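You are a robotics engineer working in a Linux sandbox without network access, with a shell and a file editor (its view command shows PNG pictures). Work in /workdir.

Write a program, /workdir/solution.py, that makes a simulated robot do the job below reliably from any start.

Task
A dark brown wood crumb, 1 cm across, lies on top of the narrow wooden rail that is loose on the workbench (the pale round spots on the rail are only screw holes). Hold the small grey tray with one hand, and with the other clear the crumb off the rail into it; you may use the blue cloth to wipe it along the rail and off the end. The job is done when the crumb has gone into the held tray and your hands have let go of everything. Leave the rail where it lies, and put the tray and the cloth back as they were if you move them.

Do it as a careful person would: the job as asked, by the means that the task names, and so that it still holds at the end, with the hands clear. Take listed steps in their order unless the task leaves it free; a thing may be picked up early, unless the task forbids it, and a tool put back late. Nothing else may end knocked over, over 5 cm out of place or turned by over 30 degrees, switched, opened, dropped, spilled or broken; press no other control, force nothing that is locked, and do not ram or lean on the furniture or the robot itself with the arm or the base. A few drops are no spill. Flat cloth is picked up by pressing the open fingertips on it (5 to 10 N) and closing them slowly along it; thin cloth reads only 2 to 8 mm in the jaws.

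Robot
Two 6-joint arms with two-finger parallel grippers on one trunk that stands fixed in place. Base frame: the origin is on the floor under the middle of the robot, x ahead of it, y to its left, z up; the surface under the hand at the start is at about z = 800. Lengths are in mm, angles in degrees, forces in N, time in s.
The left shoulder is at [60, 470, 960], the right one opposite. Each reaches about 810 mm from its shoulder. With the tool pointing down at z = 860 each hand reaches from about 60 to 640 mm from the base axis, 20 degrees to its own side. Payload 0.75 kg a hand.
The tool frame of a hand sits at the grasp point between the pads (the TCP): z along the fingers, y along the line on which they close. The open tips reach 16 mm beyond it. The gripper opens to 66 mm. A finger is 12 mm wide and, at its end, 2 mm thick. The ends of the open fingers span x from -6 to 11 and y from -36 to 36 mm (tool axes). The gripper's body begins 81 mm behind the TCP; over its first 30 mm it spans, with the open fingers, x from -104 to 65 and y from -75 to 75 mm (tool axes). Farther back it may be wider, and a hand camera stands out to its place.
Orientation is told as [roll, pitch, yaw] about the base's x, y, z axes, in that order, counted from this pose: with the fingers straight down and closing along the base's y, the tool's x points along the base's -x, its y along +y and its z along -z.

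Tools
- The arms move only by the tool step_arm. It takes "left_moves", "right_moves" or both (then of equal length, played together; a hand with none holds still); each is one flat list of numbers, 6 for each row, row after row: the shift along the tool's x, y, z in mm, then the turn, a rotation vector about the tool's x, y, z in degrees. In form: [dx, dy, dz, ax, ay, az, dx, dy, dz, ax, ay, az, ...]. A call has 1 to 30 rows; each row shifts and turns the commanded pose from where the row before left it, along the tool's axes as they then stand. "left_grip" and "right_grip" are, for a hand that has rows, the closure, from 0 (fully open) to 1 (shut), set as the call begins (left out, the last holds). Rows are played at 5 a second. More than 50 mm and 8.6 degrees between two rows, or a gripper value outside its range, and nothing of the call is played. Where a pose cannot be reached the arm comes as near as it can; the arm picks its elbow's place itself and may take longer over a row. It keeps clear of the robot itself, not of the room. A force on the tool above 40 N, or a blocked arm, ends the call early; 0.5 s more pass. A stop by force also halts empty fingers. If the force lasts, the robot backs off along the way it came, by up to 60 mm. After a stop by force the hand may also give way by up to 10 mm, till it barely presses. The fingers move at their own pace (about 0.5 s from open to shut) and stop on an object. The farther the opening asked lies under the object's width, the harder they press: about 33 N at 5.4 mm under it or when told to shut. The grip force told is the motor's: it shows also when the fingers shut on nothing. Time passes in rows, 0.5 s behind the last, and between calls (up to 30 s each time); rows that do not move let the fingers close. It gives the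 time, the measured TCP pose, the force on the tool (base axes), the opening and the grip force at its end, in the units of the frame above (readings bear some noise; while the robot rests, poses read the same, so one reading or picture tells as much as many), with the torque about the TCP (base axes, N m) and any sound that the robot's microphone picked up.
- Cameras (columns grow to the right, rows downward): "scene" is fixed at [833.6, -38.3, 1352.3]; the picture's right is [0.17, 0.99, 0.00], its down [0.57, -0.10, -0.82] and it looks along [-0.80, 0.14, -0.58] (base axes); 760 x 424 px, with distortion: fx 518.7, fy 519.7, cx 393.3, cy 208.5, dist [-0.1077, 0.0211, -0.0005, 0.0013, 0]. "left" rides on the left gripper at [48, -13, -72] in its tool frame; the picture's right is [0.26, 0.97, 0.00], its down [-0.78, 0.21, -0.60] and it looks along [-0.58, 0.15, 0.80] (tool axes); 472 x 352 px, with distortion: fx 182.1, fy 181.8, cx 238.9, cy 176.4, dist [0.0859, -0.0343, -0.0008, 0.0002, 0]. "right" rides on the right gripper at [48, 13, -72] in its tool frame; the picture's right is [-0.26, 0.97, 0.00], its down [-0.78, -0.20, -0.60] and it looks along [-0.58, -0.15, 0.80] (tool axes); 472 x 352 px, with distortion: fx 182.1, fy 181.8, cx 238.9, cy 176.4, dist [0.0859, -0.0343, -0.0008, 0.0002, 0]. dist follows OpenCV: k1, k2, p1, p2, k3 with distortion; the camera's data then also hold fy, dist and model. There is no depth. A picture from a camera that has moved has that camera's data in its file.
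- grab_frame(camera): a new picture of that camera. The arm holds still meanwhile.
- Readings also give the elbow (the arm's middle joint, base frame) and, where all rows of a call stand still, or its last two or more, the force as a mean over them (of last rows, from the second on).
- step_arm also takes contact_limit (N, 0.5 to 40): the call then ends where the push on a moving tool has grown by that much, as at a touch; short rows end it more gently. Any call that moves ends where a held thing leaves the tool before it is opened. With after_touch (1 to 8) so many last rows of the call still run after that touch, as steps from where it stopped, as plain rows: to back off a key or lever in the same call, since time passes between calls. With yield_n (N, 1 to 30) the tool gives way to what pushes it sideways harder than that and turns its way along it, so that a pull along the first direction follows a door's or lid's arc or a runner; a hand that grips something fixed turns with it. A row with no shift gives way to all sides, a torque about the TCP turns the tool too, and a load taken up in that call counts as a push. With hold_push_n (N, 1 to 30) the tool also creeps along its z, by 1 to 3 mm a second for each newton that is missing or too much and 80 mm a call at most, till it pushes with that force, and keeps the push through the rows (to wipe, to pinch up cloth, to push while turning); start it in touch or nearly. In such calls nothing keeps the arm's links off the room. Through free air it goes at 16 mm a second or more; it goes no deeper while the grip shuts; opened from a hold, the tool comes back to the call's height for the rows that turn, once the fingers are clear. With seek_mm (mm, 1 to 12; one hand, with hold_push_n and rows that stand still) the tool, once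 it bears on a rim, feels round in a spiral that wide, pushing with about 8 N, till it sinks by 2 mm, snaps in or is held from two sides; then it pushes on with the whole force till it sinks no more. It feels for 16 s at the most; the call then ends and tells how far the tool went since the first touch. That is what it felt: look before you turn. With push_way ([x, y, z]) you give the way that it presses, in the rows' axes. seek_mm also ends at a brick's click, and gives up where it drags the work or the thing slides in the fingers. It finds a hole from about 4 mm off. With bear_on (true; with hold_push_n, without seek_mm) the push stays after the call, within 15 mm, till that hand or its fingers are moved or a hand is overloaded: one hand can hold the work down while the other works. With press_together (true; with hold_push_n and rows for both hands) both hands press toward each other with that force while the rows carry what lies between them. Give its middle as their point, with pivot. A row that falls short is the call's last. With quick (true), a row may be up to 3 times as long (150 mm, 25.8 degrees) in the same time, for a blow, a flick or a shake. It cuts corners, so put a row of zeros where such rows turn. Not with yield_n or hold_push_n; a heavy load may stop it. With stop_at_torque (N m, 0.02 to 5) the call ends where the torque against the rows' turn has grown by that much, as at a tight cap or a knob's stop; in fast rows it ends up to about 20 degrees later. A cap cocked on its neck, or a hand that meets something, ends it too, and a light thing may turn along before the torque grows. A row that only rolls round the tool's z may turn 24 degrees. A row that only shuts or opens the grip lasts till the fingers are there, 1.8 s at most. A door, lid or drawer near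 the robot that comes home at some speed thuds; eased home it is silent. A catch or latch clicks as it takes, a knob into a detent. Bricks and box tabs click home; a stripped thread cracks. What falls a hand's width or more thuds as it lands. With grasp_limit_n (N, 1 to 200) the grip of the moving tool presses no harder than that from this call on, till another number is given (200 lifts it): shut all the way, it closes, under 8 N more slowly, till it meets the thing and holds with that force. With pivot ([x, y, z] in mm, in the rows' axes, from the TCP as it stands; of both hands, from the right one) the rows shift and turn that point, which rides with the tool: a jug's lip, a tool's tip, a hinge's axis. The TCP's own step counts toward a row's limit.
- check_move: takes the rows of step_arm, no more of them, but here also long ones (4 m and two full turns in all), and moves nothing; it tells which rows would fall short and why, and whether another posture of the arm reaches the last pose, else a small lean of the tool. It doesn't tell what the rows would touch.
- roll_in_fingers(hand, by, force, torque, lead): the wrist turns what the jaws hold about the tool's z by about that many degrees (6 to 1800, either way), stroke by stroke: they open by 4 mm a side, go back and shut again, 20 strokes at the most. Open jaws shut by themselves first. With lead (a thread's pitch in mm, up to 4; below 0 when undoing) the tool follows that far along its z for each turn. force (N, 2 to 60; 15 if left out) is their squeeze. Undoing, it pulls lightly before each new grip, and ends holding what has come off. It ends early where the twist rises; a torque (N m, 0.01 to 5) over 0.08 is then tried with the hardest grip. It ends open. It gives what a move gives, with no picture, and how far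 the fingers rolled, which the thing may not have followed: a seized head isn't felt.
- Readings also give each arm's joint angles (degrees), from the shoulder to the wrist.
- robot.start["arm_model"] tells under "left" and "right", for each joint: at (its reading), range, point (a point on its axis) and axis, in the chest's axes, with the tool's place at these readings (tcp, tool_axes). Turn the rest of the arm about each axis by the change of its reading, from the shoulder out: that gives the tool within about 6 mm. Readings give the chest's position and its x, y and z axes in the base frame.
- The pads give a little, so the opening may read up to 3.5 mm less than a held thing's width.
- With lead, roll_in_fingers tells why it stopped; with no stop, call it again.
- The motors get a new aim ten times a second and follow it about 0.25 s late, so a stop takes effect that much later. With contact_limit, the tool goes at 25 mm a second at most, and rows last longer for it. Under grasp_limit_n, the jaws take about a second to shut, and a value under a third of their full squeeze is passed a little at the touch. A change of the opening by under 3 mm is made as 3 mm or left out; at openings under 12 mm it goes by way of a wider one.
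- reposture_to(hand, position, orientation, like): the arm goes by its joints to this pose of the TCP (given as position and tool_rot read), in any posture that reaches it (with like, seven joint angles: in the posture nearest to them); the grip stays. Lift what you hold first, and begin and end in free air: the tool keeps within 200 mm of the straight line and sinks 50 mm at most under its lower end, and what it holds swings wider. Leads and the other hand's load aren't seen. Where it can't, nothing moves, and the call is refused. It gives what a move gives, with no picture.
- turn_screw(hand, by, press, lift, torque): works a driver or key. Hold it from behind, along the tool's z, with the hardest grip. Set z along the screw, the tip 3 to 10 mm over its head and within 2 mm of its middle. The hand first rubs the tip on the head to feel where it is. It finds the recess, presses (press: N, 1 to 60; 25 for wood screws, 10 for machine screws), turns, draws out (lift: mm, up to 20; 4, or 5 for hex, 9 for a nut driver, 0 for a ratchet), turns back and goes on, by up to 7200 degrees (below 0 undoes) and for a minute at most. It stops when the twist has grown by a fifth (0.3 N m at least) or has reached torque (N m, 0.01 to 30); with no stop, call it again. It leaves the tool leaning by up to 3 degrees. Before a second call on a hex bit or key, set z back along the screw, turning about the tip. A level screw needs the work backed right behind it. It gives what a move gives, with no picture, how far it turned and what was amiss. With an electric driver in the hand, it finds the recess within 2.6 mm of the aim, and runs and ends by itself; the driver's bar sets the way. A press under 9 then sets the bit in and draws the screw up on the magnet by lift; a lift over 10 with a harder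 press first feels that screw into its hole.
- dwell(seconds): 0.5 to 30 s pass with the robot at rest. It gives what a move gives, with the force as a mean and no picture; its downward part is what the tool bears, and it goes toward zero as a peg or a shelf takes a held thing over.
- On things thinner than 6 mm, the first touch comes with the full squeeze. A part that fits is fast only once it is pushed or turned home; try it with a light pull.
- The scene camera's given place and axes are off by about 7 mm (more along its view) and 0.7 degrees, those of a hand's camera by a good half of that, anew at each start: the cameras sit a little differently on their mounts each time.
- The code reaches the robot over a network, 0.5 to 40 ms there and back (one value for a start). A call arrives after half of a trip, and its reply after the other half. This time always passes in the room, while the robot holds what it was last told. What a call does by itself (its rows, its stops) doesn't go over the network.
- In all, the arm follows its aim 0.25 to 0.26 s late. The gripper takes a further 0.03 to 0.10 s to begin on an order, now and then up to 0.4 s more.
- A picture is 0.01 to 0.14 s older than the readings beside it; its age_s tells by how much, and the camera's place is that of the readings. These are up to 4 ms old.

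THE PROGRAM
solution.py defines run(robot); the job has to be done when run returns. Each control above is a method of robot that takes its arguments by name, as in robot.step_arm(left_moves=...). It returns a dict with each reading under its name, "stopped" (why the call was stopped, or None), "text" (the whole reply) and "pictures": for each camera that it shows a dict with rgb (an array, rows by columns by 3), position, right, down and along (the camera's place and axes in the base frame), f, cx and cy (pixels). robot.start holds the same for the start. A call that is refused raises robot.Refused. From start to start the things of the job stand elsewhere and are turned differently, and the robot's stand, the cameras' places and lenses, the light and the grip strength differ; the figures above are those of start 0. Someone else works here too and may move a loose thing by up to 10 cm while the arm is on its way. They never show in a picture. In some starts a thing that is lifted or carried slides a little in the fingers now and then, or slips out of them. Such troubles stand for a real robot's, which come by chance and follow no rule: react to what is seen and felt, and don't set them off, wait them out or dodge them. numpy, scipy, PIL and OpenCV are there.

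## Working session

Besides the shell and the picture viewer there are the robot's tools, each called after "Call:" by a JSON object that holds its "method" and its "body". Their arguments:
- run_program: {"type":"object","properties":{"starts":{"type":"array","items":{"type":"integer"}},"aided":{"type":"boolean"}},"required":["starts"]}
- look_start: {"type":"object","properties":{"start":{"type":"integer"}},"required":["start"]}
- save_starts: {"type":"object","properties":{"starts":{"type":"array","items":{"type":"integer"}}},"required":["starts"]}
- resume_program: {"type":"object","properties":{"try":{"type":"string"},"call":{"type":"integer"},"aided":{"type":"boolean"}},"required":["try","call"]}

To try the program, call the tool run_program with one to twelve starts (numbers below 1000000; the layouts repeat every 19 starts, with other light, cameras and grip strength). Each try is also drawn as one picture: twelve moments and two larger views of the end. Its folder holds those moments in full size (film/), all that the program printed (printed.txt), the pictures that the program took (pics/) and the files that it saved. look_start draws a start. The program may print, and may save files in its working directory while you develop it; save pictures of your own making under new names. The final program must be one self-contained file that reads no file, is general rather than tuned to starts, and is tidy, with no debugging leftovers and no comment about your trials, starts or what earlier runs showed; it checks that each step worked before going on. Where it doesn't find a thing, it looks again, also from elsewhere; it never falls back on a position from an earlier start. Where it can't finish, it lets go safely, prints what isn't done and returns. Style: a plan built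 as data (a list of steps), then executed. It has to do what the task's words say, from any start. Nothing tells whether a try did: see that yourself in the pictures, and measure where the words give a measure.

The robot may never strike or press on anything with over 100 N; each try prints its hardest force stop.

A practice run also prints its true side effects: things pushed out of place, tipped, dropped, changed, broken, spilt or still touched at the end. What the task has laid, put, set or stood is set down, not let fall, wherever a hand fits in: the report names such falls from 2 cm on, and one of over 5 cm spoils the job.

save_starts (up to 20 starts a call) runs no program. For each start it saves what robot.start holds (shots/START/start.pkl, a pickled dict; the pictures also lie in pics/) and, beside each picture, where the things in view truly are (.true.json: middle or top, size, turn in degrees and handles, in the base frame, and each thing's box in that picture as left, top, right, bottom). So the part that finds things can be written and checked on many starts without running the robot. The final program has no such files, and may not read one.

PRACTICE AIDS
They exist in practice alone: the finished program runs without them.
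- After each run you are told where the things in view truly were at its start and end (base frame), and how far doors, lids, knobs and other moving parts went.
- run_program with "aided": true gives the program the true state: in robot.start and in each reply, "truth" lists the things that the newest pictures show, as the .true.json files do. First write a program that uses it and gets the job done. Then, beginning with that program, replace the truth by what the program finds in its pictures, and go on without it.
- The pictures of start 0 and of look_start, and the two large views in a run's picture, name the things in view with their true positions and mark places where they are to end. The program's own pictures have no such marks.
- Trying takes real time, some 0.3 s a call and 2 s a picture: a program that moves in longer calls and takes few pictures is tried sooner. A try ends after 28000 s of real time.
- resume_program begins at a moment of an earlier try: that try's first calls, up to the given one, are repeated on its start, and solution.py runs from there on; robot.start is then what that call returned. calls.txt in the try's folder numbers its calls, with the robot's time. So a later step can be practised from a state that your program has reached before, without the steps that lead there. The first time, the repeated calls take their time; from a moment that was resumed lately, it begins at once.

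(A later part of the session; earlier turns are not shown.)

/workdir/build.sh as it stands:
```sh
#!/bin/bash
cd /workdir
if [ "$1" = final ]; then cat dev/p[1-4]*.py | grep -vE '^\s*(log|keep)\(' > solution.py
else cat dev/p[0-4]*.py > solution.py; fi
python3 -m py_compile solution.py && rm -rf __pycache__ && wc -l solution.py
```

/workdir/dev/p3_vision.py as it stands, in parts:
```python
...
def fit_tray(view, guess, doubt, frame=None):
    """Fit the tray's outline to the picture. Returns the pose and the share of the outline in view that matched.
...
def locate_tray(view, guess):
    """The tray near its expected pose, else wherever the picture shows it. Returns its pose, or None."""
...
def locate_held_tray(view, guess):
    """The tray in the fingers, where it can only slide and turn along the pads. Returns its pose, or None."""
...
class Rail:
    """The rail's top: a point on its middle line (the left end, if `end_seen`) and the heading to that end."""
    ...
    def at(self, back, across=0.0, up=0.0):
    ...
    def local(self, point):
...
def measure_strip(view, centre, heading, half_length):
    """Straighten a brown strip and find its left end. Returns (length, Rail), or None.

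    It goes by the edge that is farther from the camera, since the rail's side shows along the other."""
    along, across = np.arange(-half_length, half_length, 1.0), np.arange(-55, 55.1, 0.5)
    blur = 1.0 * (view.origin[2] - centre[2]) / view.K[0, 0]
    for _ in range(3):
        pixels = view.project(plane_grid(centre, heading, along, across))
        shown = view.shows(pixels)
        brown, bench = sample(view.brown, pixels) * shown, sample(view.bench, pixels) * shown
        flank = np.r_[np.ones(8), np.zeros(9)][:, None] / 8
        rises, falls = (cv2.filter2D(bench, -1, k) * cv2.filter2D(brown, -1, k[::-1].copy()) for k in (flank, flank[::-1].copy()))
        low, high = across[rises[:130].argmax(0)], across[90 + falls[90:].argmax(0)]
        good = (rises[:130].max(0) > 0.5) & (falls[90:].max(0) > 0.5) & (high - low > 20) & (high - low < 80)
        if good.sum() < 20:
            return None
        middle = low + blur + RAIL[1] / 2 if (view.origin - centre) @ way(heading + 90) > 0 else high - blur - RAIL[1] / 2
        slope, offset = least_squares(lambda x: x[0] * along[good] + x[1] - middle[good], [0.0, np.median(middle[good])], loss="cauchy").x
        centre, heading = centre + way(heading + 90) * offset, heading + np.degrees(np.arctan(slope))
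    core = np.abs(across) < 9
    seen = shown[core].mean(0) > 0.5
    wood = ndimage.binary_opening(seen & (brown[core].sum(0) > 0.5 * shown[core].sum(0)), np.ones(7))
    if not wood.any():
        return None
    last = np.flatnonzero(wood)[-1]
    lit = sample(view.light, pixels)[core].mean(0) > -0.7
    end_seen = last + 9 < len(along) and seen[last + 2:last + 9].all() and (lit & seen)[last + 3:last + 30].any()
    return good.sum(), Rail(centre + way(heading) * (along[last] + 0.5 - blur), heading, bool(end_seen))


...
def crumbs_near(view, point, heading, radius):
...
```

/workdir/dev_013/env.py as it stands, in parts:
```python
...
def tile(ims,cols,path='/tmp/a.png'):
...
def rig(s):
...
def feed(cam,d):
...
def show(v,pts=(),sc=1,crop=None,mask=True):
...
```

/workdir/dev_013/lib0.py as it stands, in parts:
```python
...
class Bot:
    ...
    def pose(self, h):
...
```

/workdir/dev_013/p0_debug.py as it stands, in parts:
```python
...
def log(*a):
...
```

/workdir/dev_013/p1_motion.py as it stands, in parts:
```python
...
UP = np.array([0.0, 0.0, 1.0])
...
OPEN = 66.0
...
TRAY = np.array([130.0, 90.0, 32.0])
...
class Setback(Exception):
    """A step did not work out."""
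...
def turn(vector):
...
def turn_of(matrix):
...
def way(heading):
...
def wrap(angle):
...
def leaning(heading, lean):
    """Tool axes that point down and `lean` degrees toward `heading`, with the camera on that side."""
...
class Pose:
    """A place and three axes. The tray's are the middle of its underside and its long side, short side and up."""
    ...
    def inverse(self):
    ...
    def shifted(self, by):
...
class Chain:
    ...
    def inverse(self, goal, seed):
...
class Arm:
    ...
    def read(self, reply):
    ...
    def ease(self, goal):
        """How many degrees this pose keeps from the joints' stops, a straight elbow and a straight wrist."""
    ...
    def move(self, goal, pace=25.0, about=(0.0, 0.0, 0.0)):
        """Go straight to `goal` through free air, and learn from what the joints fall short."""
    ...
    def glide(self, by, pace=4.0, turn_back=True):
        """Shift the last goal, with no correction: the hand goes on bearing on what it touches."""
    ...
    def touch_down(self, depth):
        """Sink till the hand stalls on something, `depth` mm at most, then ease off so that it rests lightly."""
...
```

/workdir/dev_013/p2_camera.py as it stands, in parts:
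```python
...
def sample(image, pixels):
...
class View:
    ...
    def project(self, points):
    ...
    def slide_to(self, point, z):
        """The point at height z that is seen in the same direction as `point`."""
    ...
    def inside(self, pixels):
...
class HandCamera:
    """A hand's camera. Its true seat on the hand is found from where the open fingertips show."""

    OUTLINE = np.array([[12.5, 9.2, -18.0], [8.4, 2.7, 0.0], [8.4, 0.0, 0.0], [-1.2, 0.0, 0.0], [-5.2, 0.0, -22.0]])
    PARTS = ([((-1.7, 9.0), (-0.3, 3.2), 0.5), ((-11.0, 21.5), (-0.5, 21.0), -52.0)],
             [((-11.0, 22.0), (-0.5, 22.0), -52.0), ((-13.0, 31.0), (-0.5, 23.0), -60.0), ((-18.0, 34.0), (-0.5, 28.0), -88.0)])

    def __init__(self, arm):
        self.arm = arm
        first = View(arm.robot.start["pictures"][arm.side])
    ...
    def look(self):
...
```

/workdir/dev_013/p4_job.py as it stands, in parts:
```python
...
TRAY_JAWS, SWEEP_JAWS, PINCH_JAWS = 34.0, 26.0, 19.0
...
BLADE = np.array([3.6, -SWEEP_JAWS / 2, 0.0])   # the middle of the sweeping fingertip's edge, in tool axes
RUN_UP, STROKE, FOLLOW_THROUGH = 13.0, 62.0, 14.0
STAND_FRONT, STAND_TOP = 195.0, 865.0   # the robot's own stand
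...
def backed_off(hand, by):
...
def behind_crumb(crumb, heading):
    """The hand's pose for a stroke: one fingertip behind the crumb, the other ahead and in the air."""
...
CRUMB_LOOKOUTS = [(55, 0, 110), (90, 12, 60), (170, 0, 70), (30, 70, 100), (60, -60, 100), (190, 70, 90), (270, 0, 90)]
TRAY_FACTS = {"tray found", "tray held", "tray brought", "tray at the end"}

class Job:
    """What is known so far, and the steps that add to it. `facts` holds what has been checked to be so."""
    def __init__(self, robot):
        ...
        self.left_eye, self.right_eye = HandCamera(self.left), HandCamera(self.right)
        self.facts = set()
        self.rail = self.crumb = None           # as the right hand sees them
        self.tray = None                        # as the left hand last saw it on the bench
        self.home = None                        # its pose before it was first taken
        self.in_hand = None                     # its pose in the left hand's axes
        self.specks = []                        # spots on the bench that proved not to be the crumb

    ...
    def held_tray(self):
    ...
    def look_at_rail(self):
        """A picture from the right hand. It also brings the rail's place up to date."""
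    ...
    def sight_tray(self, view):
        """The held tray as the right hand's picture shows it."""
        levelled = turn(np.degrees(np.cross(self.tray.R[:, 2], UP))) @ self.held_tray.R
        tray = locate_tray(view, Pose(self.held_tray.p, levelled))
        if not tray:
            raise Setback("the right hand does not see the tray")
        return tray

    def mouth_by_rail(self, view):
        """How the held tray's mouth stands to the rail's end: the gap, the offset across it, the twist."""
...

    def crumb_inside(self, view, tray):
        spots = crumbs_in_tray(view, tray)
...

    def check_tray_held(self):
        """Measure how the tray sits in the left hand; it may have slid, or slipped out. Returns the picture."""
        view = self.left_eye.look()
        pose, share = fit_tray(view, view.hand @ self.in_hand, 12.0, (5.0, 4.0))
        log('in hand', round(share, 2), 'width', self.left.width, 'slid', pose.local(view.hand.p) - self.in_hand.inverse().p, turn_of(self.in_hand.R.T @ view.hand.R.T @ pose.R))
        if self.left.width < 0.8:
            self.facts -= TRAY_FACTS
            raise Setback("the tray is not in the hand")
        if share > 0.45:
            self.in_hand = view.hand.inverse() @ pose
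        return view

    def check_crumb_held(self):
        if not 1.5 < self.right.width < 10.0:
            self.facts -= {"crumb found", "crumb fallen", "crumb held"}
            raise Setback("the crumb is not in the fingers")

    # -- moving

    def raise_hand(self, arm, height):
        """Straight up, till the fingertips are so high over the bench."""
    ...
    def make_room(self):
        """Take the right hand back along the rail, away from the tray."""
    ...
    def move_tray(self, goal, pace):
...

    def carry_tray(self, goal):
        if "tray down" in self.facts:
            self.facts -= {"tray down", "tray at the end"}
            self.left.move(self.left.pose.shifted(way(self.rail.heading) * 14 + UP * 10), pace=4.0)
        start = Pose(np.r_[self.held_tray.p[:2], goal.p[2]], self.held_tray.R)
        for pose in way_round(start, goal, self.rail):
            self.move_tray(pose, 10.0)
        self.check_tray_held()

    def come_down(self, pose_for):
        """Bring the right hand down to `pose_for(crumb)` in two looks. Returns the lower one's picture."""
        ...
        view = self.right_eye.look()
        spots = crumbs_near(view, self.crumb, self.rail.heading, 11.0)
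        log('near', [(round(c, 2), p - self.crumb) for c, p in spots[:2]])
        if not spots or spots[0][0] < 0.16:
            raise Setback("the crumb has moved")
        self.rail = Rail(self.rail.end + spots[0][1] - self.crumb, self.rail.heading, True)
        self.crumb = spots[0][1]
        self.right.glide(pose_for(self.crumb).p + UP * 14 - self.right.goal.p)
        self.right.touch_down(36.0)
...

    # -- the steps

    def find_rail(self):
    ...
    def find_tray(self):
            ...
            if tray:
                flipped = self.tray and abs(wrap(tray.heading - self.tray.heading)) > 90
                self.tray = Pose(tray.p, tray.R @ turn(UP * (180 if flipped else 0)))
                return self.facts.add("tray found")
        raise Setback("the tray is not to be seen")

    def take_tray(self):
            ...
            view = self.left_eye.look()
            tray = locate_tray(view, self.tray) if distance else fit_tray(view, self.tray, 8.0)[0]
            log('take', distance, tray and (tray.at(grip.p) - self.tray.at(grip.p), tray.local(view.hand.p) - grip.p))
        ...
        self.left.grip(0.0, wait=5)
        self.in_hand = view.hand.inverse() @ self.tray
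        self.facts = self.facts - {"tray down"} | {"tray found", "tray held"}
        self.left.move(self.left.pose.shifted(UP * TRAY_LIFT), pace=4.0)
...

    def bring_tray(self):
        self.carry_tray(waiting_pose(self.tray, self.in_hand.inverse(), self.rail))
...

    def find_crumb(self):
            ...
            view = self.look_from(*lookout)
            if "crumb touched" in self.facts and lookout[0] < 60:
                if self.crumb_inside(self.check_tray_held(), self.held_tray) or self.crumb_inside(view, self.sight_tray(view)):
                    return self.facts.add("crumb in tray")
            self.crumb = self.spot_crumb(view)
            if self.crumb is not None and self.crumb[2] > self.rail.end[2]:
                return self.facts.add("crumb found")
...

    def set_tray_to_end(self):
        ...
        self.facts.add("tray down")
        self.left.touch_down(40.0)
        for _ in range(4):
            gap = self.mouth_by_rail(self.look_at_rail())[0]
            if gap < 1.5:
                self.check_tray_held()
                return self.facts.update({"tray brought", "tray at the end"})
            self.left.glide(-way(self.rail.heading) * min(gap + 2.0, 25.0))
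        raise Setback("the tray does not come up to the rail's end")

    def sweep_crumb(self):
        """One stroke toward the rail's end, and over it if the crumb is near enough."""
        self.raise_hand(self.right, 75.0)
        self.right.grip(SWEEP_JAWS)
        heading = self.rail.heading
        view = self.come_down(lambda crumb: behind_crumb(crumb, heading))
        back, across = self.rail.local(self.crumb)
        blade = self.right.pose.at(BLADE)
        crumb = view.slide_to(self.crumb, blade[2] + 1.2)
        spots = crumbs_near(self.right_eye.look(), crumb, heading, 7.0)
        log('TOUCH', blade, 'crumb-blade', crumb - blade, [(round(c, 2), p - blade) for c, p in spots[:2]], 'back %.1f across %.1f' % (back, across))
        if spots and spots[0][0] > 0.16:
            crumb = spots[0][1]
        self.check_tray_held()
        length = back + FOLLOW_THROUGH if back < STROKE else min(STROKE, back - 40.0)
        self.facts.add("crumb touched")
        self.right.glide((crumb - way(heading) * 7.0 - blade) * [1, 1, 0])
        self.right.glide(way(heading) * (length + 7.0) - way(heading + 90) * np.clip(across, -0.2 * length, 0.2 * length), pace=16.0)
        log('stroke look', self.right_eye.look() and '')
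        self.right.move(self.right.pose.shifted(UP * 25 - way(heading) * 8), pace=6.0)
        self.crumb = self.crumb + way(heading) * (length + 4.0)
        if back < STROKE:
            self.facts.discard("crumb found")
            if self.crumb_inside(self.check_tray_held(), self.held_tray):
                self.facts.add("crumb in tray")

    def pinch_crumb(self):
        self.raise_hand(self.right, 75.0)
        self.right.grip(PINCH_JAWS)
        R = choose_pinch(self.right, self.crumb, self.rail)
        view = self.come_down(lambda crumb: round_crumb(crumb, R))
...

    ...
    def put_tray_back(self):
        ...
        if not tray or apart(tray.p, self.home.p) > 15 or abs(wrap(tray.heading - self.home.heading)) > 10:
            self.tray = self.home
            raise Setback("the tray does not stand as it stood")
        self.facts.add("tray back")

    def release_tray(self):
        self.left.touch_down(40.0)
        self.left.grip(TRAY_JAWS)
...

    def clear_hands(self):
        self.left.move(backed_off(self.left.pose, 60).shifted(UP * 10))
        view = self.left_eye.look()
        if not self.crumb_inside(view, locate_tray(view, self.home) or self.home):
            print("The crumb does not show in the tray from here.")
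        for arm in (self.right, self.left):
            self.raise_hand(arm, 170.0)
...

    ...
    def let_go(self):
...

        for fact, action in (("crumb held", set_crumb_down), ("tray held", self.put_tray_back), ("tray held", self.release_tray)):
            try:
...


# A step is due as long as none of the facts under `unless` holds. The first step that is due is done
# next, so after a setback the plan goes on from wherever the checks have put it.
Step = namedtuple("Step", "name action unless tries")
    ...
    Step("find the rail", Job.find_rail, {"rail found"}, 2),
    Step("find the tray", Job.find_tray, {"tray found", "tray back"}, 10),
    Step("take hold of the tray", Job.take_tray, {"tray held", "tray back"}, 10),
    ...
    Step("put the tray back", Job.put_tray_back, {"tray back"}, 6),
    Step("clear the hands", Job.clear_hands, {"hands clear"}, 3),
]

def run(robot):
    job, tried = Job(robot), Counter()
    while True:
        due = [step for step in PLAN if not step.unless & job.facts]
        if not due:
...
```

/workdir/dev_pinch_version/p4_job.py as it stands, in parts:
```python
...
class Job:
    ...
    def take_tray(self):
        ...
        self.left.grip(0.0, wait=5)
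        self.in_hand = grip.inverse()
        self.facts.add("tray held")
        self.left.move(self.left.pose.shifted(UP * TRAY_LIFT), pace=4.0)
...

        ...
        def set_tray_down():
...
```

View /tmp/a.png

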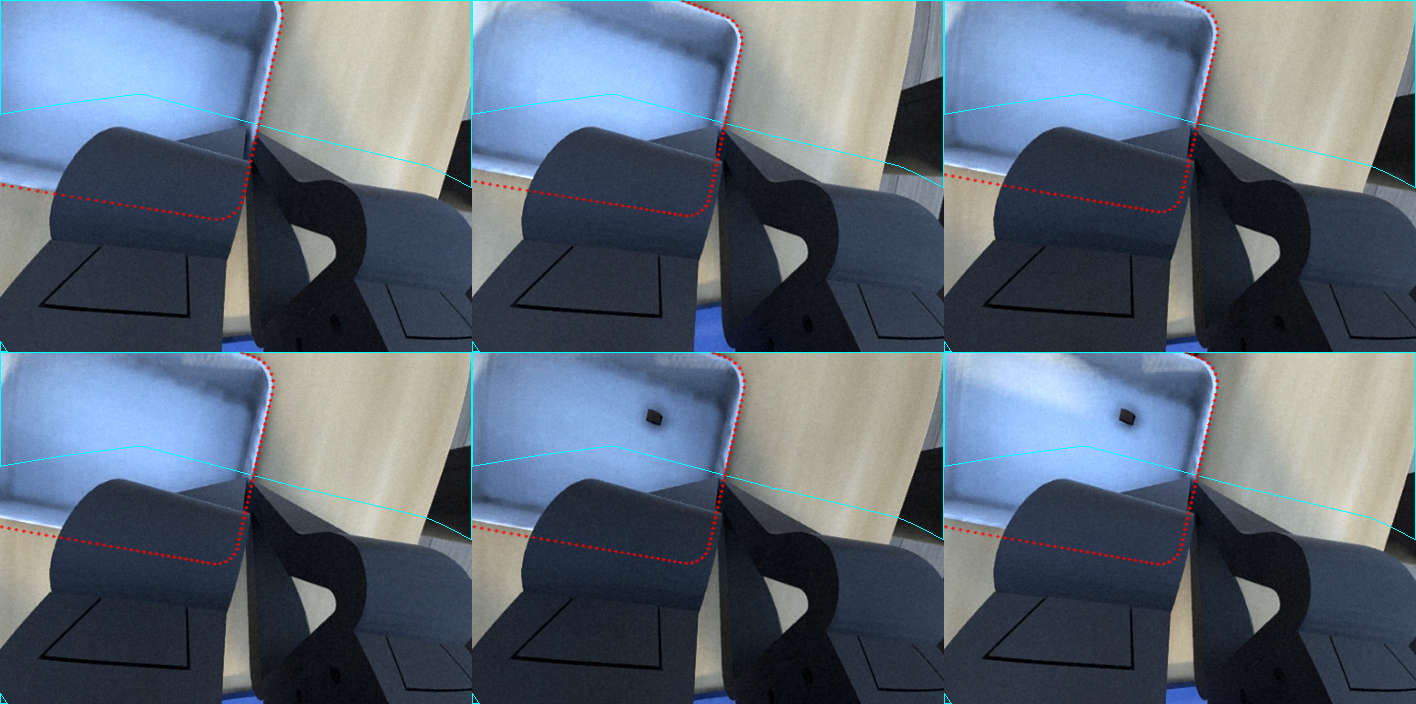

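```bash
cd /workdir; cat > /tmp/o.py <<'E'
exec(open('/workdir/dev/env.py').read())
import re
# carve: which tool-frame points (relative to the finger's inner face) ever project on clear background?
views=[]
for run,s in [('013',10),('013',5),('013',6),('013',8),('011',2),('011',11),('011',13),('010',0),('009',3),('008',7)]:
    cams=rig(s); seenw={}
    for f in sorted(glob.glob(f'runs/{run}_start{s}/v*.pkl')):
        d=pickle.load(open(f,'rb')); v=feed(cams[d['side']],d)
        key=(d['side'],round(d['width']/8))
        seenw[key]=seenw.get(key,0)+1
        if len(cams[d['side']].open_views)>=3 and seenw[key]<6: views.append(v)
print(len(views))
xs,ys,zs=np.arange(-20,40,1.0),np.arange(-2,36,1.0),np.arange(-90,2,2.0)
G=np.stack(np.meshgrid(xs,ys,zs,indexing='ij'),-1)
hits=np.zeros(G.shape[:3]); 
for v in views:
    bg=cv2.erode(((v.light>-0.35)&((v.blue<0.2)|(v.light>-0.1))).astype(np.uint8),np.ones((3,3)))
    for side in(-1,1):
        P=(G+[0,v.width/2,0])*[1,side,1]
        px=v.project(v.hand.at(P.reshape(len(xs),-1,3)))
        hits+=((sample(bg,px)>0.9)&v.inside(px)).reshape(hits.shape)
occ=hits<3
ims=[]
for z in (-10,-20,-30,-40,-46,-52,-58,-64,-70,-76,-82,-88):
    k=np.argmin(abs(zs-z)); o=occ[:,:,k]
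    print(z,' '.join('%d:%s'%(y,int(xs[o[:,j]].max()) if o[:,j].any() else '-') for j,y in enumerate(ys) if y%4==0))
pickle.dump(views[::7],open('/tmp/views.pkl','wb')) if False else None
E
python3 /tmp/o.py
```

```text
155
-10 0:12 4:11 8:10 12:7 16:5 20:1 24:-2 28:-6 32:-10
-20 0:15 4:14 8:13 12:12 16:9 20:6 24:2 28:-1 32:-4
-30 0:18 4:17 8:16 12:15 16:14 20:11 24:8 28:4 32:2
-40 0:21 4:20 8:19 12:18 16:17 20:16 24:13 28:10 32:9
-46 0:22 4:21 8:21 12:20 16:19 20:18 24:16 28:14 32:13
-52 0:- 4:23 8:22 12:22 16:21 20:20 24:18 28:18 32:1
-58 0:- 4:25 8:24 12:24 16:23 20:23 24:23 28:8 32:5
-64 0:- 4:27 8:27 12:26 16:28 20:27 24:10 28:7 32:5
-70 0:- 4:28 8:26 12:21 16:16 20:15 24:14 28:13 32:-
-76 0:- 4:- 8:23 12:24 16:24 20:23 24:-10 28:-20 32:-
-82 0:-17 4:-17 8:19 12:15 16:9 20:0 24:21 28:3 32:2
-88 0:12 4:22 8:39 12:39 16:39 20:36 24:26 28:39 32:39
```

```bash
cd /workdir; python3 - <<'E'
s=open('dev/p2_camera.py').read()
a="((-13.0, 31.0), (-0.5, 23.0), -60.0), ((-18.0, 34.0), (-0.5, 28.0), -88.0)])"
assert a in s
s=s.replace(a,"((-13.0, 28.5), (-0.5, 22.0), -64.0), ((-18.0, 28.5), (-0.5, 28.0), -80.0)])")
open('dev/p2_camera.py','w').write(s)
E
cat > /tmp/o.py <<'E'
exec(open('/workdir/dev/env.py').read())
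ims=[]
for run,s,ns in [('013',10,(5,9,19)),('013',5,(7,16,19)),('013',8,(8,12,24)),('011',2,(3,9,13))]:
    cams=rig(s)
    for f in sorted(glob.glob(f'runs/{run}_start{s}/v*.pkl')):
        d=pickle.load(open(f,'rb')); v=feed(cams[d['side']],d)
        if int(f.split('/v')[-1][:3]) in ns: ims.append(show(v,sc=0.75))
tile(ims,4)
E
python3 /tmp/o.py
```

```text
(no output)
```

View /tmp/a.png

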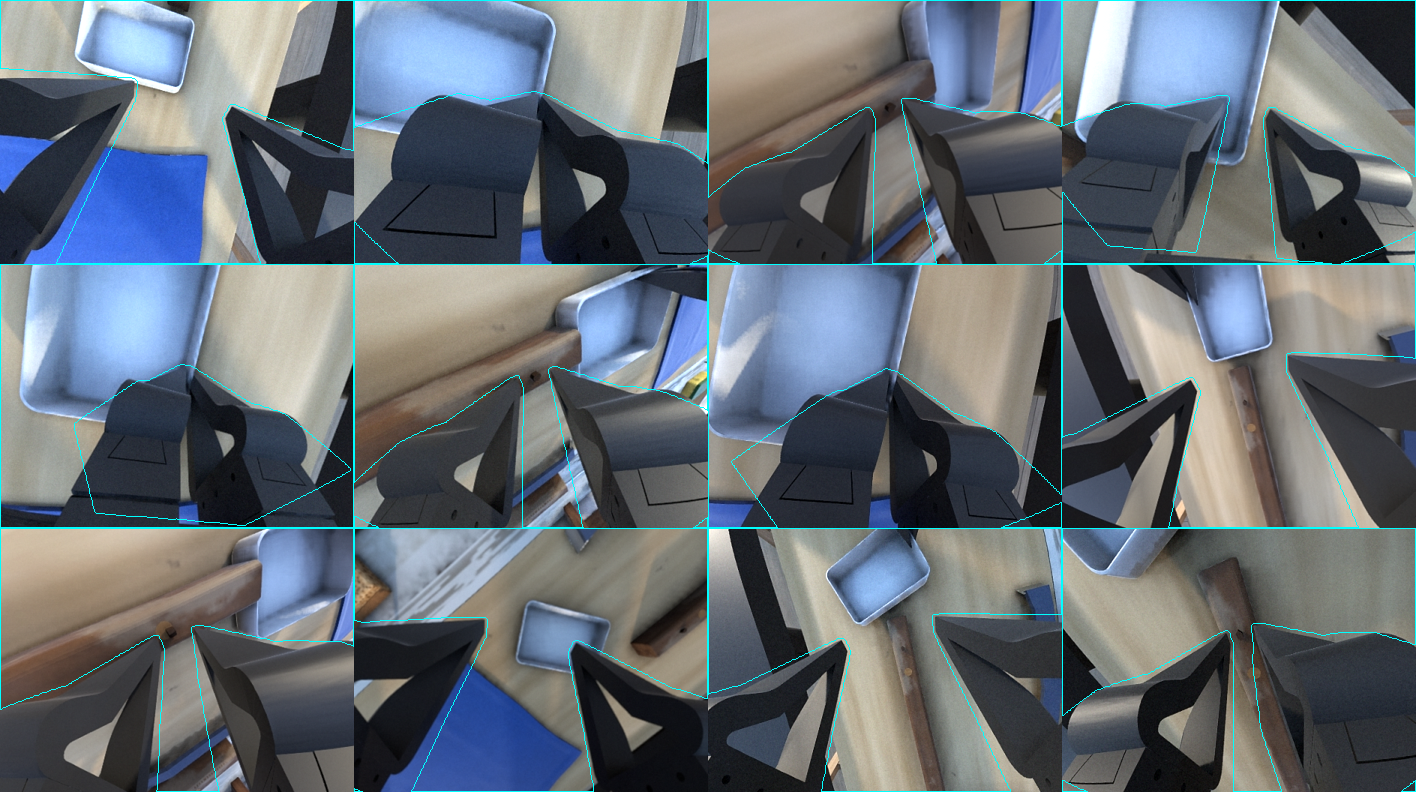

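```bash
cd /workdir; python3 - <<'E'
def edit(path,pairs):
    s=open(path).read()
    for a,b in pairs:
        assert s.count(a)==1,(a,s.count(a))
        s=s.replace(a,b)
    open(path,'w').write(s)
edit('dev/p2_camera.py',[('''             [((-11.0, 22.0), (-0.5, 22.0), -52.0), ((-13.0, 28.5), (-0.5, 22.0), -64.0), ((-18.0, 28.5), (-0.5, 28.0), -80.0)])''',
'''             [((-11.0, 22.0), (-0.5, 22.0), -52.0), ((-13.0, 28.5), (-0.5, 22.0), -64.0),
              ((-18.0, 28.5), (-0.5, 28.0), -80.0), ((-18.0, 15.0), (-0.5, 28.0), -97.0)])''')])
edit('dev/p3_vision.py',[("    blur = 1.0 * (view.origin[2]","    blur = (view.origin[2]")])
s=open('dev/p4_job.py').read()
i,j=s.index('    def sweep_crumb(self):'),s.index('    def pinch_crumb(self):')
s=s[:i]+'''    def sweep_crumb(self):
        """A few short pushes toward the rail's end, with a look before each. The last goes over the end."""
        self.raise_hand(self.right, 75.0)
        self.right.grip(SWEEP_JAWS)
        heading = self.rail.heading
        ahead, aside = way(heading), way(heading + 90)
        view = self.come_down(lambda crumb: behind_crumb(crumb, heading))
        touch = self.right.pose.at(BLADE)[2]
        crumb = self.crumb_near(self.right_eye.look(), view.slide_to(self.crumb, touch + 1.2))
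        rail = Rail(self.rail.end + crumb - self.crumb, heading, True)
        self.facts.add("crumb touched")
        for _ in range(4):
            back, across = rail.local(crumb)
            log('TOUCH', 'crumb-blade', crumb - self.right.pose.at(BLADE), 'back %.1f across %.1f' % (back, across))
            self.line_up(crumb + aside * np.clip(0.15 * across, -1.2, 1.2), aside, touch)
            length = back + FOLLOW_THROUGH if back < PUSH + 12 else PUSH
            goal = crumb + ahead * length - aside * np.clip(across, -0.2 * length, 0.2 * length)
            self.check_tray_held()
            self.right.glide((goal - ahead * 3.5 - self.right.pose.at(BLADE)) * [1, 1, 0], pace=12.0)
            if length > back:
                self.facts.discard("crumb found")
                break
            self.right.glide(-ahead * 8.0)
            self.crumb = goal - rail.end + self.rail.end
            crumb = self.crumb_near(self.right_eye.look(), goal)
        self.right.move(self.right.pose.shifted(UP * 25), pace=6.0)
        if "crumb found" not in self.facts:
            self.look_into_tray(self.right_eye.look())

'''+s[j:]
open('dev/p4_job.py','w').write(s)
edit('dev/p4_job.py',[
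("RUN_UP, STROKE, FOLLOW_THROUGH = 13.0, 62.0, 14.0","RUN_UP, PUSH, FOLLOW_THROUGH = 13.0, 16.0, 17.0"),
('''        self.specks = []                        # spots''','''        self.skew = np.zeros(3)                 # from where the left hand takes it to be to where the right sees it
        self.specks = []                        # spots'''),
('''        tray = locate_tray(view, Pose(self.held_tray.p, levelled))
        if not tray:
            raise Setback("the right hand does not see the tray")
        return tray
''','''        tray = locate_tray(view, Pose(self.held_tray.p + self.skew, levelled))
        self.skew = tray.p - self.held_tray.p if tray else np.zeros(3)
        if not tray:
            raise Setback("the right hand does not see the tray")
        return tray
'''),
('''    def crumb_inside(self, view, tray):''','''    def crumb_near(self, view, point):
        spots = crumbs_near(view, point, self.rail.heading, 11.0)
        log('near', [(round(c, 2), p - point) for c, p in spots[:2]])
        if not spots or spots[0][0] < 0.18:
            raise Setback("the crumb has moved")
        return spots[0][1]

    def look_into_tray(self, view):
        """Look for the crumb in the held tray: with the left hand, then in this picture from the right."""
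        if self.crumb_inside(self.check_tray_held(), self.held_tray) or self.crumb_inside(view, self.sight_tray(view)):
            self.facts.add("crumb in tray")

    def crumb_inside(self, view, tray):'''),
('''        pose, share = fit_tray(view, view.hand @ self.in_hand, 12.0, (5.0, 4.0))
        log('in hand', round(share, 2), 'width', self.left.width, 'slid', pose.local(view.hand.p) - self.in_hand.inverse().p, turn_of(self.in_hand.R.T @ view.hand.R.T @ pose.R))
        if self.left.width < 0.8:
            self.facts -= TRAY_FACTS
            raise Setback("the tray is not in the hand")
        if share > 0.45:
            self.in_hand = view.hand.inverse() @ pose
        return view
''','''        if self.left.width < 0.8:
            self.facts -= TRAY_FACTS
            raise Setback("the tray is not in the hand")
        tray = locate_held_tray(view, view.hand @ self.in_hand)
        if tray:
            self.in_hand = view.hand.inverse() @ tray
        grip = self.in_hand.inverse()
        log('in hand', bool(tray), 'width', self.left.width, grip.p, 'lean %.1f' % np.degrees(np.arcsin(grip.R[2, 0])))
        if grip.p[2] > TRAY[2] - 13.0 or not 15 < np.degrees(np.arcsin(grip.R[2, 0])) < 46:
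            self.facts.discard("grip sound")
            raise Setback("the tray has slid in the fingers")
        return view
'''),
('''        spots = crumbs_near(view, self.crumb, self.rail.heading, 11.0)
        log('near', [(round(c, 2), p - self.crumb) for c, p in spots[:2]])
        if not spots or spots[0][0] < 0.16:
            raise Setback("the crumb has moved")
        self.rail = Rail(self.rail.end + spots[0][1] - self.crumb, self.rail.heading, True)
        self.crumb = spots[0][1]
''','''        before, self.crumb = self.crumb, self.crumb_near(view, self.crumb)
        self.rail = Rail(self.rail.end + self.crumb - before, self.rail.heading, True)
'''),
('''    # -- the steps
''','''    def line_up(self, point, aside, height):
        """Slide the sweeping fingertip sideways till it is in line with `point`, and keep it down at `height`."""
        for _ in range(4):
            blade = self.right.pose.at(BLADE)
            miss, lift = (point - blade) @ aside, max(blade[2] - height - 0.5, 0.0)
            log('line up %.1f %.1f' % (miss, blade[2] - height))
            if abs(miss) < 1.2 and lift < 1.0:
                return
            self.right.glide(aside * miss * 0.8 - UP * lift)

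    # -- the steps
'''),
("else fit_tray(view, self.tray, 8.0)[0]","else fit_tray(view, self.tray, (8, 8, 4, 1.5, 1.5, 8))[0]"),
('''        self.in_hand = view.hand.inverse() @ self.tray
''','''        self.in_hand = grip.inverse()
'''),
('''            if "crumb touched" in self.facts and lookout[0] < 60:
                if self.crumb_inside(self.check_tray_held(), self.held_tray) or self.crumb_inside(view, self.sight_tray(view)):
                    return self.facts.add("crumb in tray")
''','''            if "crumb touched" in self.facts and lookout[0] < 60:
                self.look_into_tray(view)
            if "crumb in tray" in self.facts:
                return
'''),
('''            gap = self.mouth_by_rail(self.look_at_rail())[0]
''','''            gap, across, _ = self.mouth_by_rail(self.look_at_rail())
'''),
('''            self.left.glide(-way(self.rail.heading) * min(gap + 2.0, 25.0))
''','''            self.left.glide(-way(self.rail.heading) * min(gap + 2.0, 25.0) - way(self.rail.heading + 90) * np.clip(across, -gap, gap))
'''),
('''        self.facts = self.facts - {"tray down"} | {"tray found", "tray held"}''','''        self.facts |= {"tray found", "tray held", "grip sound"}'''),
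('''TRAY_FACTS = {"tray found", "tray held", "tray brought", "tray at the end"}''','''TRAY_FACTS = {"tray found", "tray held", "tray brought", "tray down", "tray at the end"}'''),
('''        self.facts = set()
''','''        self.facts = {"grip sound"}
'''),
('''        self.left.touch_down(40.0)
        self.left.grip(TRAY_JAWS)
        self.facts -= TRAY_FACTS
''','''        if "tray down" in self.facts:
            self.left.glide(way(self.rail.heading) * 14 + UP * 8)
        self.left.move(Pose(self.left.pose.p, self.tray.R @ turn(UP * (self.held_tray.heading - self.tray.heading)) @ self.in_hand.R.T), pace=4.0)
        self.left.touch_down(40.0)
        self.left.grip(TRAY_JAWS)
        self.facts = self.facts - TRAY_FACTS | {"grip sound"}
'''),
('''        self.left.move(backed_off(self.left.pose, 60).shifted(UP * 10))
        view = self.left_eye.look()
        if not self.crumb_inside(view, locate_tray(view, self.home) or self.home):
            print("The crumb does not show in the tray from here.")
        for arm''','''        for arm'''),
('''    def clear_hands(self):''','''    def check_crumb(self):
        for heading in (-90, -125, -55):
            self.raise_hand(self.left, 70.0)
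            self.left.move(Pose(self.home.p - way(heading) * 50 + UP * 85, leaning(heading, 28)))
            view = self.left_eye.look()
            if self.crumb_inside(view, locate_tray(view, self.home) or self.home):
                return self.facts.add("crumb seen")
        self.facts -= {"crumb in tray", "tray back"}
        raise Setback("the crumb does not show in the tray")

    def clear_hands(self):'''),
('''    Step("find the tray", ''','''    Step("set the slid tray down", Job.release_tray, {"grip sound"}, 8),
    Step("find the tray", '''),
('''    Step("clear the hands"''','''    Step("see that the crumb is still in the tray", Job.check_crumb, {"crumb seen"}, 2),
    Step("clear the hands"'''),
])
E
./build.sh
```

```text
1158 solution.py
```

```bash
cd /workdir; cat > dev/ed.py <<'E'
def edit(path,pairs):
    path='/workdir/dev/'+path
    s=open(path).read()
    for a,b in pairs:
        assert s.count(a)==1,(a,s.count(a))
        s=s.replace(a,b)
    open(path,'w').write(s)
def between(path,a,b,new):
    path='/workdir/dev/'+path
    s=open(path).read(); i=s.index(a); j=s.index(b,i) if b else len(s)
    open(path,'w').write(s[:i]+new+s[j:])
E
python3 - <<'E'
exec(open('/workdir/dev/ed.py').read())
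P='p4_job.py'
edit(P,[
('''"tray down", "tray at the end"}


''','''"tray down", "tray at the end", "tray slid"}


'''),
('''self.facts = {"grip sound"}''','self.facts = set()'),
('''self.facts.discard("grip sound")''','self.facts.add("tray slid")'),
('''{"tray found", "tray held", "grip sound"}''','{"tray found", "tray held"}'),
('''        self.in_hand = None      ''','''        self.facing = None                      # its heading at the last check, to tell its two ends apart
        self.in_hand = None      '''),
('''            self.facts -= TRAY_FACTS
            raise Setback("the tray is not in the hand")
''','''            self.facts -= TRAY_FACTS
            self.facing += wrap(self.held_tray.heading - self.facing) / 2
            raise Setback("the tray is not in the hand")
'''),
('''        grip = self.in_hand.inverse()
        log(''','''        grip, self.facing = self.in_hand.inverse(), self.held_tray.heading
        log('''),
('''                flipped = self.tray and abs(wrap(tray.heading - self.tray.heading)) > 90
                self.tray = Pose(tray.p, tray.R @ turn(UP * (180 if flipped else 0)))
''','''                flipped = self.facing is not None and abs(wrap(tray.heading - self.facing)) > 90
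                self.tray = Pose(tray.p, tray.R @ turn(UP * (180 if flipped else 0)))
                self.facing = self.tray.heading
'''),
('''    def carry_tray(self, goal):
        if "tray down" in self.facts:
            self.facts -= {"tray down", "tray at the end"}
            self.left.move(self.left.pose.shifted(way(self.rail.heading) * 14 + UP * 10), pace=4.0)
''','''    def leave_rail_end(self):
        if "tray down" in self.facts:
            self.facts -= {"tray down", "tray at the end"}
            self.left.move(self.left.pose.shifted(way(self.rail.heading) * 14 + UP * 10), pace=4.0)

    def release_tray(self):
        self.left.touch_down(40.0)
        self.left.grip(TRAY_JAWS)
        self.facts -= TRAY_FACTS
        self.left.move(backed_off(self.left.pose, 55).shifted(UP * 5), pace=8.0)

    def carry_tray(self, goal):
        self.leave_rail_end()
'''),
('''    def bring_tray(self):''','''    def set_tray_down(self):
        """Level the tray and let go of it, right where it is."""
        self.make_room()
        self.leave_rail_end()
        level = self.tray.R @ turn(UP * (self.held_tray.heading - self.tray.heading))
        self.move_tray(Pose(self.held_tray.p + UP * 6, level), 4.0)
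        self.release_tray()

    def bring_tray(self):'''),
('''            self.tray = self.home
            raise Setback("the tray does not stand''','''            raise Setback("the tray does not stand'''),
('''("tray held", self.release_tray))''','''("tray held", self.set_tray_down))'''),
])
between(P,'''    def release_tray(self):
        if "tray down"''','    def clear_hands','''    def check_crumb(self):
        self.raise_hand(self.left, 70.0)
        self.left.grip(OPEN)
        for heading in (-90, -125, -55):
            lookout = Pose(self.home.p - way(heading) * 70 + UP * 100, leaning(heading, 28))
            if self.left.ease(lookout) > 0:
                self.left.move(lookout)
                view = self.left_eye.look()
                if self.crumb_inside(view, locate_tray(view, self.home) or self.home):
                    return self.facts.add("crumb seen")
        self.facts -= {"crumb in tray", "tray back"}
        raise Setback("the crumb does not show in the tray")

''')
between(P,'# A step is due','def run(','''# A step is due when all the facts under `given` hold and none under `unless`. The first step that is due
# is done next, so after a setback the plan goes on from wherever the checks have put it.
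Step = namedtuple("Step", "name action given unless tries")
PLAN = [
    Step("find the rail", Job.find_rail, [], ["rail found"], 2),
    Step("set the slid tray down", Job.set_tray_down, ["tray slid"], [], 8),
    Step("find the tray", Job.find_tray, [], ["tray found", "tray back"], 12),
    Step("take hold of the tray", Job.take_tray, [], ["tray held", "tray back"], 12),
    Step("bring the tray to the rail", Job.bring_tray, [], ["tray brought", "crumb in tray"], 12),
    Step("find the crumb", Job.find_crumb, [], ["crumb found", "crumb in tray"], 12),
    Step("pick up the fallen crumb", Job.pinch_crumb, ["crumb fallen"], ["crumb held"], 10),
    Step("set the fallen crumb in the tray", Job.set_crumb_in_tray, ["crumb held"], [], 6),
    Step("hold the tray against the rail's end", Job.set_tray_to_end, [], ["tray at the end", "crumb in tray"], 8),
    Step("sweep the crumb into the tray", Job.sweep_crumb, [], ["crumb in tray"], 15),
    Step("put the tray back", Job.put_tray_back, [], ["tray back"], 8),
    Step("see that the crumb is still in the tray", Job.check_crumb, [], ["crumb seen"], 2),
    Step("clear the hands", Job.clear_hands, [], ["hands clear"], 3),
]


''')
edit(P,[("if not step.unless & job.facts]","if job.facts.issuperset(step.given) and job.facts.isdisjoint(step.unless)]")])
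E
./build.sh
```

```text
1171 solution.py
```

Call:
{"method": "run_program", "body": {"starts": [10,8,13,11,9,1], "aided": true}}

```text
start 10: the program ran to its end; ended at 265 s after 312 calls; force stops 4, the hardest at 40 N; side effects: none; picture: runs/014_start10/film.png
truly, at the start (base frame, mm): screw tray middle [504.0, 97.0, 816.0], turned 3.0 degrees; aft toe rail middle [470.0, -300.0, 819.0], turned 90.0 degrees; microfibre cloth middle [499.0, 401.0, 803.0], its own corners [[686.0, 256.0, 804.0], [643.0, 577.0, 803.0], [323.0, 540.0, 804.0], [365.0, 220.0, 803.0]], 100% lying open
truly, at the end (base frame, mm): screw tray middle [505.0, 88.0, 816.0], turned 3.0 degrees; bung chip middle [503.0, 78.0, 806.0], turned 138.0 degrees; aft toe rail middle [469.0, -333.0, 819.0], turned 88.0 degrees; spare pack release button middle [523.0, -390.0, 825.0], slid to -0.0 (shut 0.0, open 4.0); battery pack middle [580.0, -390.0, 822.0], turned 180.0 degrees; flat pry bar middle [675.0, -131.0, 812.0], turned 90.0 degrees; microfibre cloth middle [499.0, 401.0, 803.0], its own corners [[686.0, 256.0, 804.0], [643.0, 577.0, 803.0], [323.0, 540.0, 804.0], [365.0, 220.0, 803.0]], 100% lying open; toe rail screw middle [738.0, 62.0, 807.0], turned 90.0 degrees; toe rail screw middle [738.0, 293.0, 807.0], turned 90.0 degrees; forward toe rail middle [738.0, -352.0, 819.0], turned 90.0 degrees; long screwdriver middle [795.0, 19.0, 813.0], turned -92.0 degrees; sanding block middle [805.0, 310.0, 815.0], turned 92.0 degrees; battery charger middle [610.0, -535.0, 824.0], turned 90.0 degrees
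truly, parts that move: spare pack release button slides from 0 (shut) to 4 (open) mm: -0 at the start, -0 to -0 on the way, -0 at the end
Setback (hold the tray against the rail's end): the tray does not come up to the rail's end
Setback (hold the tray against the rail's end): the tray does not come up to the rail's end
Setback (hold the tray against the rail's end): the tray does not come up to the rail's end
Setback (hold the tray against the rail's end): the tray does not come up to the rail's end
Setback (bring the tray to the rail): the left hand was stopped on its way
Setback (hold the tray against the rail's end): the tray does not come up to the rail's end
Setback (bring the tray to the rail): the left hand was stopped on its way
Setback (hold the tray against the rail's end): the tray does not come up to the rail's end
Setback (bring the tray to the rail): the left hand was stopped on its way
Setback (hold the tray against the rail's end): the tray does not come up to the rail's end
Setback (put the tray back): the left hand was stopped on its way
Done: the crumb is in the tray, and the tray is back in its place.

start 8: the program ran to its end; ended at 107 s after 108 calls; force stops 0; side effects: none; picture: runs/014_start8/film.png
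truly, at the start (base frame, mm): screw tray middle [430.0, 104.0, 816.0], turned -93.0 degrees; bung chip middle [420.0, -30.0, 840.0], turned 90.0 degrees; aft toe rail middle [420.0, -300.0, 819.0], turned 90.0 degrees; microfibre cloth middle [449.0, 401.0, 803.0], its own corners [[636.0, 256.0, 804.0], [593.0, 577.0, 803.0], [273.0, 540.0, 804.0], [315.0, 220.0, 803.0]], 100% lying open; flat pry bar middle [625.0, -131.0, 812.0], turned 90.0 degrees
truly, at the end (base frame, mm): screw tray middle [434.0, 104.0, 816.0], turned -93.0 degrees; bung chip middle [415.0, 59.0, 806.0], turned -35.0 degrees; aft toe rail middle [420.0, -302.0, 819.0], turned 90.0 degrees; flat pry bar middle [625.0, -131.0, 812.0], turned 90.0 degrees; microfibre cloth middle [449.0, 401.0, 803.0], its own corners [[636.0, 256.0, 804.0], [593.0, 577.0, 803.0], [273.0, 540.0, 804.0], [315.0, 220.0, 803.0]], 100% lying open; spare pack release button middle [473.0, -390.0, 825.0], slid to -0.0 (shut 0.0, open 4.0); battery pack middle [530.0, -390.0, 822.0], turned 180.0 degrees; toe rail screw middle [688.0, 293.0, 807.0], turned 90.0 degrees; forward toe rail middle [688.0, -352.0, 819.0], turned 90.0 degrees; sanding block middle [755.0, 310.0, 815.0], turned 92.0 degrees; battery charger middle [560.0, -535.0, 824.0], turned 90.0 degrees; toe rail screw middle [688.0, 523.0, 807.0], turned 90.0 degrees
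truly, parts that move: spare pack release button slides from 0 (shut) to 4 (open) mm: -0 at the start, -0 to -0 on the way, -0 at the end
Done: the crumb is in the tray, and the tray is back in its place.

start 13: the program ran to its end; ended at 132 s after 132 calls; force stops 0; side effects: none; picture: runs/014_start13/film.png
truly, at the start (base frame, mm): screw tray middle [565.0, 155.0, 816.0], turned -156.0 degrees; bung chip middle [470.0, -30.0, 840.0], turned 90.0 degrees; aft toe rail middle [470.0, -300.0, 819.0], turned 90.0 degrees; microfibre cloth middle [499.0, 401.0, 803.0], its own corners [[686.0, 256.0, 804.0], [643.0, 577.0, 803.0], [323.0, 540.0, 804.0], [365.0, 220.0, 803.0]], 100% lying open; flat pry bar middle [675.0, -131.0, 812.0], turned 90.0 degrees; spare pack release button middle [523.0, -390.0, 825.0], slid to -0.0 (shut 0.0, open 4.0)
truly, at the end (base frame, mm): screw tray middle [565.0, 154.0, 816.0], turned -155.0 degrees; bung chip middle [573.0, 122.0, 806.0], turned -23.0 degrees; aft toe rail middle [470.0, -309.0, 819.0], turned 89.0 degrees; microfibre cloth middle [499.0, 401.0, 803.0], its own corners [[686.0, 256.0, 804.0], [643.0, 577.0, 803.0], [323.0, 540.0, 804.0], [365.0, 220.0, 803.0]], 100% lying open; spare pack release button middle [523.0, -390.0, 825.0], slid to -0.0 (shut 0.0, open 4.0); flat pry bar middle [675.0, -131.0, 812.0], turned 90.0 degrees; battery pack middle [580.0, -390.0, 822.0], turned 180.0 degrees; toe rail screw middle [738.0, 62.0, 807.0], turned 90.0 degrees; sanding block middle [805.0, 310.0, 815.0], turned 92.0 degrees; long screwdriver middle [795.0, 19.0, 813.0], turned -92.0 degrees; forward toe rail middle [738.0, -352.0, 819.0], turned 90.0 degrees; battery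 charger middle [610.0, -535.0, 824.0], turned 90.0 degrees; rubber mallet middle [845.0, -390.0, 825.0], turned 93.0 degrees
truly, parts that move: spare pack release button slides from 0 (shut) to 4 (open) mm: -0 at the start, -0 to -0 on the way, -0 at the end
Setback (hold the tray against the rail's end): the tray does not come up to the rail's end
Done: the crumb is in the tray, and the tray is back in its place.

start 11: the program ran to its end; ended at 127 s after 123 calls; force stops 0; side effects: none; picture: runs/014_start11/film.png
truly, at the start (base frame, mm): screw tray middle [309.0, 93.0, 816.0], turned -43.0 degrees; bung chip middle [420.0, -30.0, 840.0], turned 90.0 degrees; aft toe rail middle [420.0, -300.0, 819.0], turned 90.0 degrees; flat pry bar middle [625.0, -131.0, 812.0], turned 90.0 degrees; microfibre cloth middle [449.0, 401.0, 803.0], its own corners [[636.0, 256.0, 804.0], [593.0, 577.0, 803.0], [273.0, 540.0, 804.0], [315.0, 220.0, 803.0]], 100% lying open; spare pack release button middle [473.0, -390.0, 825.0], slid to -0.0 (shut 0.0, open 4.0); battery pack middle [530.0, -390.0, 822.0], turned 180.0 degrees; toe rail screw middle [688.0, 62.0, 807.0], turned 90.0 degrees
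truly, at the end (base frame, mm): screw tray middle [309.0, 91.0, 816.0], turned -43.0 degrees; bung chip middle [295.0, 96.0, 806.0], turned 34.0 degrees; aft toe rail middle [419.0, -300.0, 819.0], turned 90.0 degrees; flat pry bar middle [625.0, -131.0, 812.0], turned 90.0 degrees; spare pack release button middle [473.0, -390.0, 825.0], slid to -0.0 (shut 0.0, open 4.0); battery pack middle [530.0, -390.0, 822.0], turned 180.0 degrees; microfibre cloth middle [449.0, 401.0, 803.0], its own corners [[636.0, 256.0, 804.0], [593.0, 577.0, 803.0], [273.0, 540.0, 804.0], [315.0, 220.0, 803.0]], 100% lying open; forward toe rail middle [688.0, -352.0, 819.0], turned 90.0 degrees; battery charger middle [560.0, -535.0, 824.0], turned 90.0 degrees
truly, parts that move: spare pack release button slides from 0 (shut) to 4 (open) mm: -0 at the start, -0 to -0 on the way, -0 at the end
Done: the crumb is in the tray, and the tray is back in its place.

start 9: the program ran to its end; ended at 305 s after 341 calls; force stops 0; side effects: toe rail aft was pushed out of place; picture: runs/014_start9/film.png
truly, at the start (base frame, mm): screw tray middle [364.0, 63.0, 816.0], turned -53.0 degrees; bung chip middle [470.0, -80.0, 840.0], turned 90.0 degrees; aft toe rail middle [470.0, -350.0, 819.0], turned 90.0 degrees; microfibre cloth middle [499.0, 351.0, 803.0], its own corners [[686.0, 206.0, 804.0], [643.0, 527.0, 803.0], [323.0, 490.0, 804.0], [365.0, 170.0, 803.0]], 100% lying open
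truly, at the end (base frame, mm): screw tray middle [366.0, 60.0, 816.0], turned -52.0 degrees; bung chip middle [484.0, -150.0, 840.0], turned 88.0 degrees; aft toe rail middle [473.0, -424.0, 819.0], turned 88.0 degrees; spare pack release button middle [523.0, -440.0, 825.0], slid to -0.0 (shut 0.0, open 4.0); battery pack middle [580.0, -440.0, 822.0], turned 180.0 degrees; flat pry bar middle [675.0, -181.0, 812.0], turned 90.0 degrees; microfibre cloth middle [499.0, 351.0, 803.0], its own corners [[686.0, 206.0, 804.0], [643.0, 527.0, 803.0], [323.0, 490.0, 804.0], [365.0, 170.0, 803.0]], 100% lying open; forward toe rail middle [738.0, -402.0, 819.0], turned 90.0 degrees; battery charger middle [610.0, -585.0, 824.0], turned 90.0 degrees
truly, parts that move: spare pack release button slides from 0 (shut) to 4 (open) mm: -0 at the start, -0 to -0 on the way, -0 at the end
Setback (hold the tray against the rail's end): the tray does not come up to the rail's end
Setback (hold the tray against the rail's end): the tray does not come up to the rail's end
Setback: the tray has slid in the fingers
Setback (hold the tray against the rail's end): the tray does not come up to the rail's end
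Setback (hold the tray against the rail's end): the tray does not come up to the rail's end
Setback (hold the tray against the rail's end): the tray does not come up to the rail's end
Setback (hold the tray against the rail's end): the tray does not come up to the rail's end
Setback (hold the tray against the rail's end): the tray does not come up to the rail's end
Setback (hold the tray against the rail's end): the tray does not come up to the rail's end
Setback: the tray has slid in the fingers
Not done: hold the tray against the rail's end; sweep the crumb into the tray; put the tray back; see that the crumb is still in the tray; clear the hands

start 1: the program ran to its end; ended at 107 s after 104 calls; force stops 0; side effects: none; picture: runs/014_start1/film.png
truly, at the start (base frame, mm): screw tray middle [410.0, 134.0, 816.0], turned 152.0 degrees; bung chip middle [420.0, -30.0, 840.0], turned 90.0 degrees; aft toe rail middle [420.0, -300.0, 819.0], turned 90.0 degrees; flat pry bar middle [625.0, -131.0, 812.0], turned 90.0 degrees; microfibre cloth middle [449.0, 401.0, 803.0], its own corners [[636.0, 256.0, 804.0], [593.0, 577.0, 803.0], [272.0, 540.0, 804.0], [315.0, 220.0, 803.0]], 100% lying open; spare pack release button middle [473.0, -390.0, 825.0], slid to -0.0 (shut 0.0, open 4.0); toe rail screw middle [688.0, 62.0, 807.0], turned 90.0 degrees; battery pack middle [530.0, -390.0, 822.0], turned -180.0 degrees
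truly, at the end (base frame, mm): screw tray middle [411.0, 132.0, 816.0], turned 152.0 degrees; bung chip middle [382.0, 108.0, 806.0], turned -74.0 degrees; aft toe rail middle [420.0, -303.0, 819.0], turned 90.0 degrees; microfibre cloth middle [449.0, 401.0, 803.0], its own corners [[636.0, 256.0, 804.0], [593.0, 577.0, 803.0], [272.0, 540.0, 804.0], [315.0, 220.0, 803.0]], 100% lying open; spare pack release button middle [473.0, -390.0, 825.0], slid to -0.0 (shut 0.0, open 4.0); flat pry bar middle [625.0, -131.0, 812.0], turned 90.0 degrees; battery pack middle [530.0, -390.0, 822.0], turned -180.0 degrees; forward toe rail middle [688.0, -352.0, 819.0], turned 90.0 degrees; battery charger middle [560.0, -535.0, 824.0], turned 90.0 degrees
truly, parts that move: spare pack release button slides from 0 (shut) to 4 (open) mm: -0 at the start, -0 to -0 on the way, -0 at the end
Done: the crumb is in the tray, and the tray is back in its place.
```

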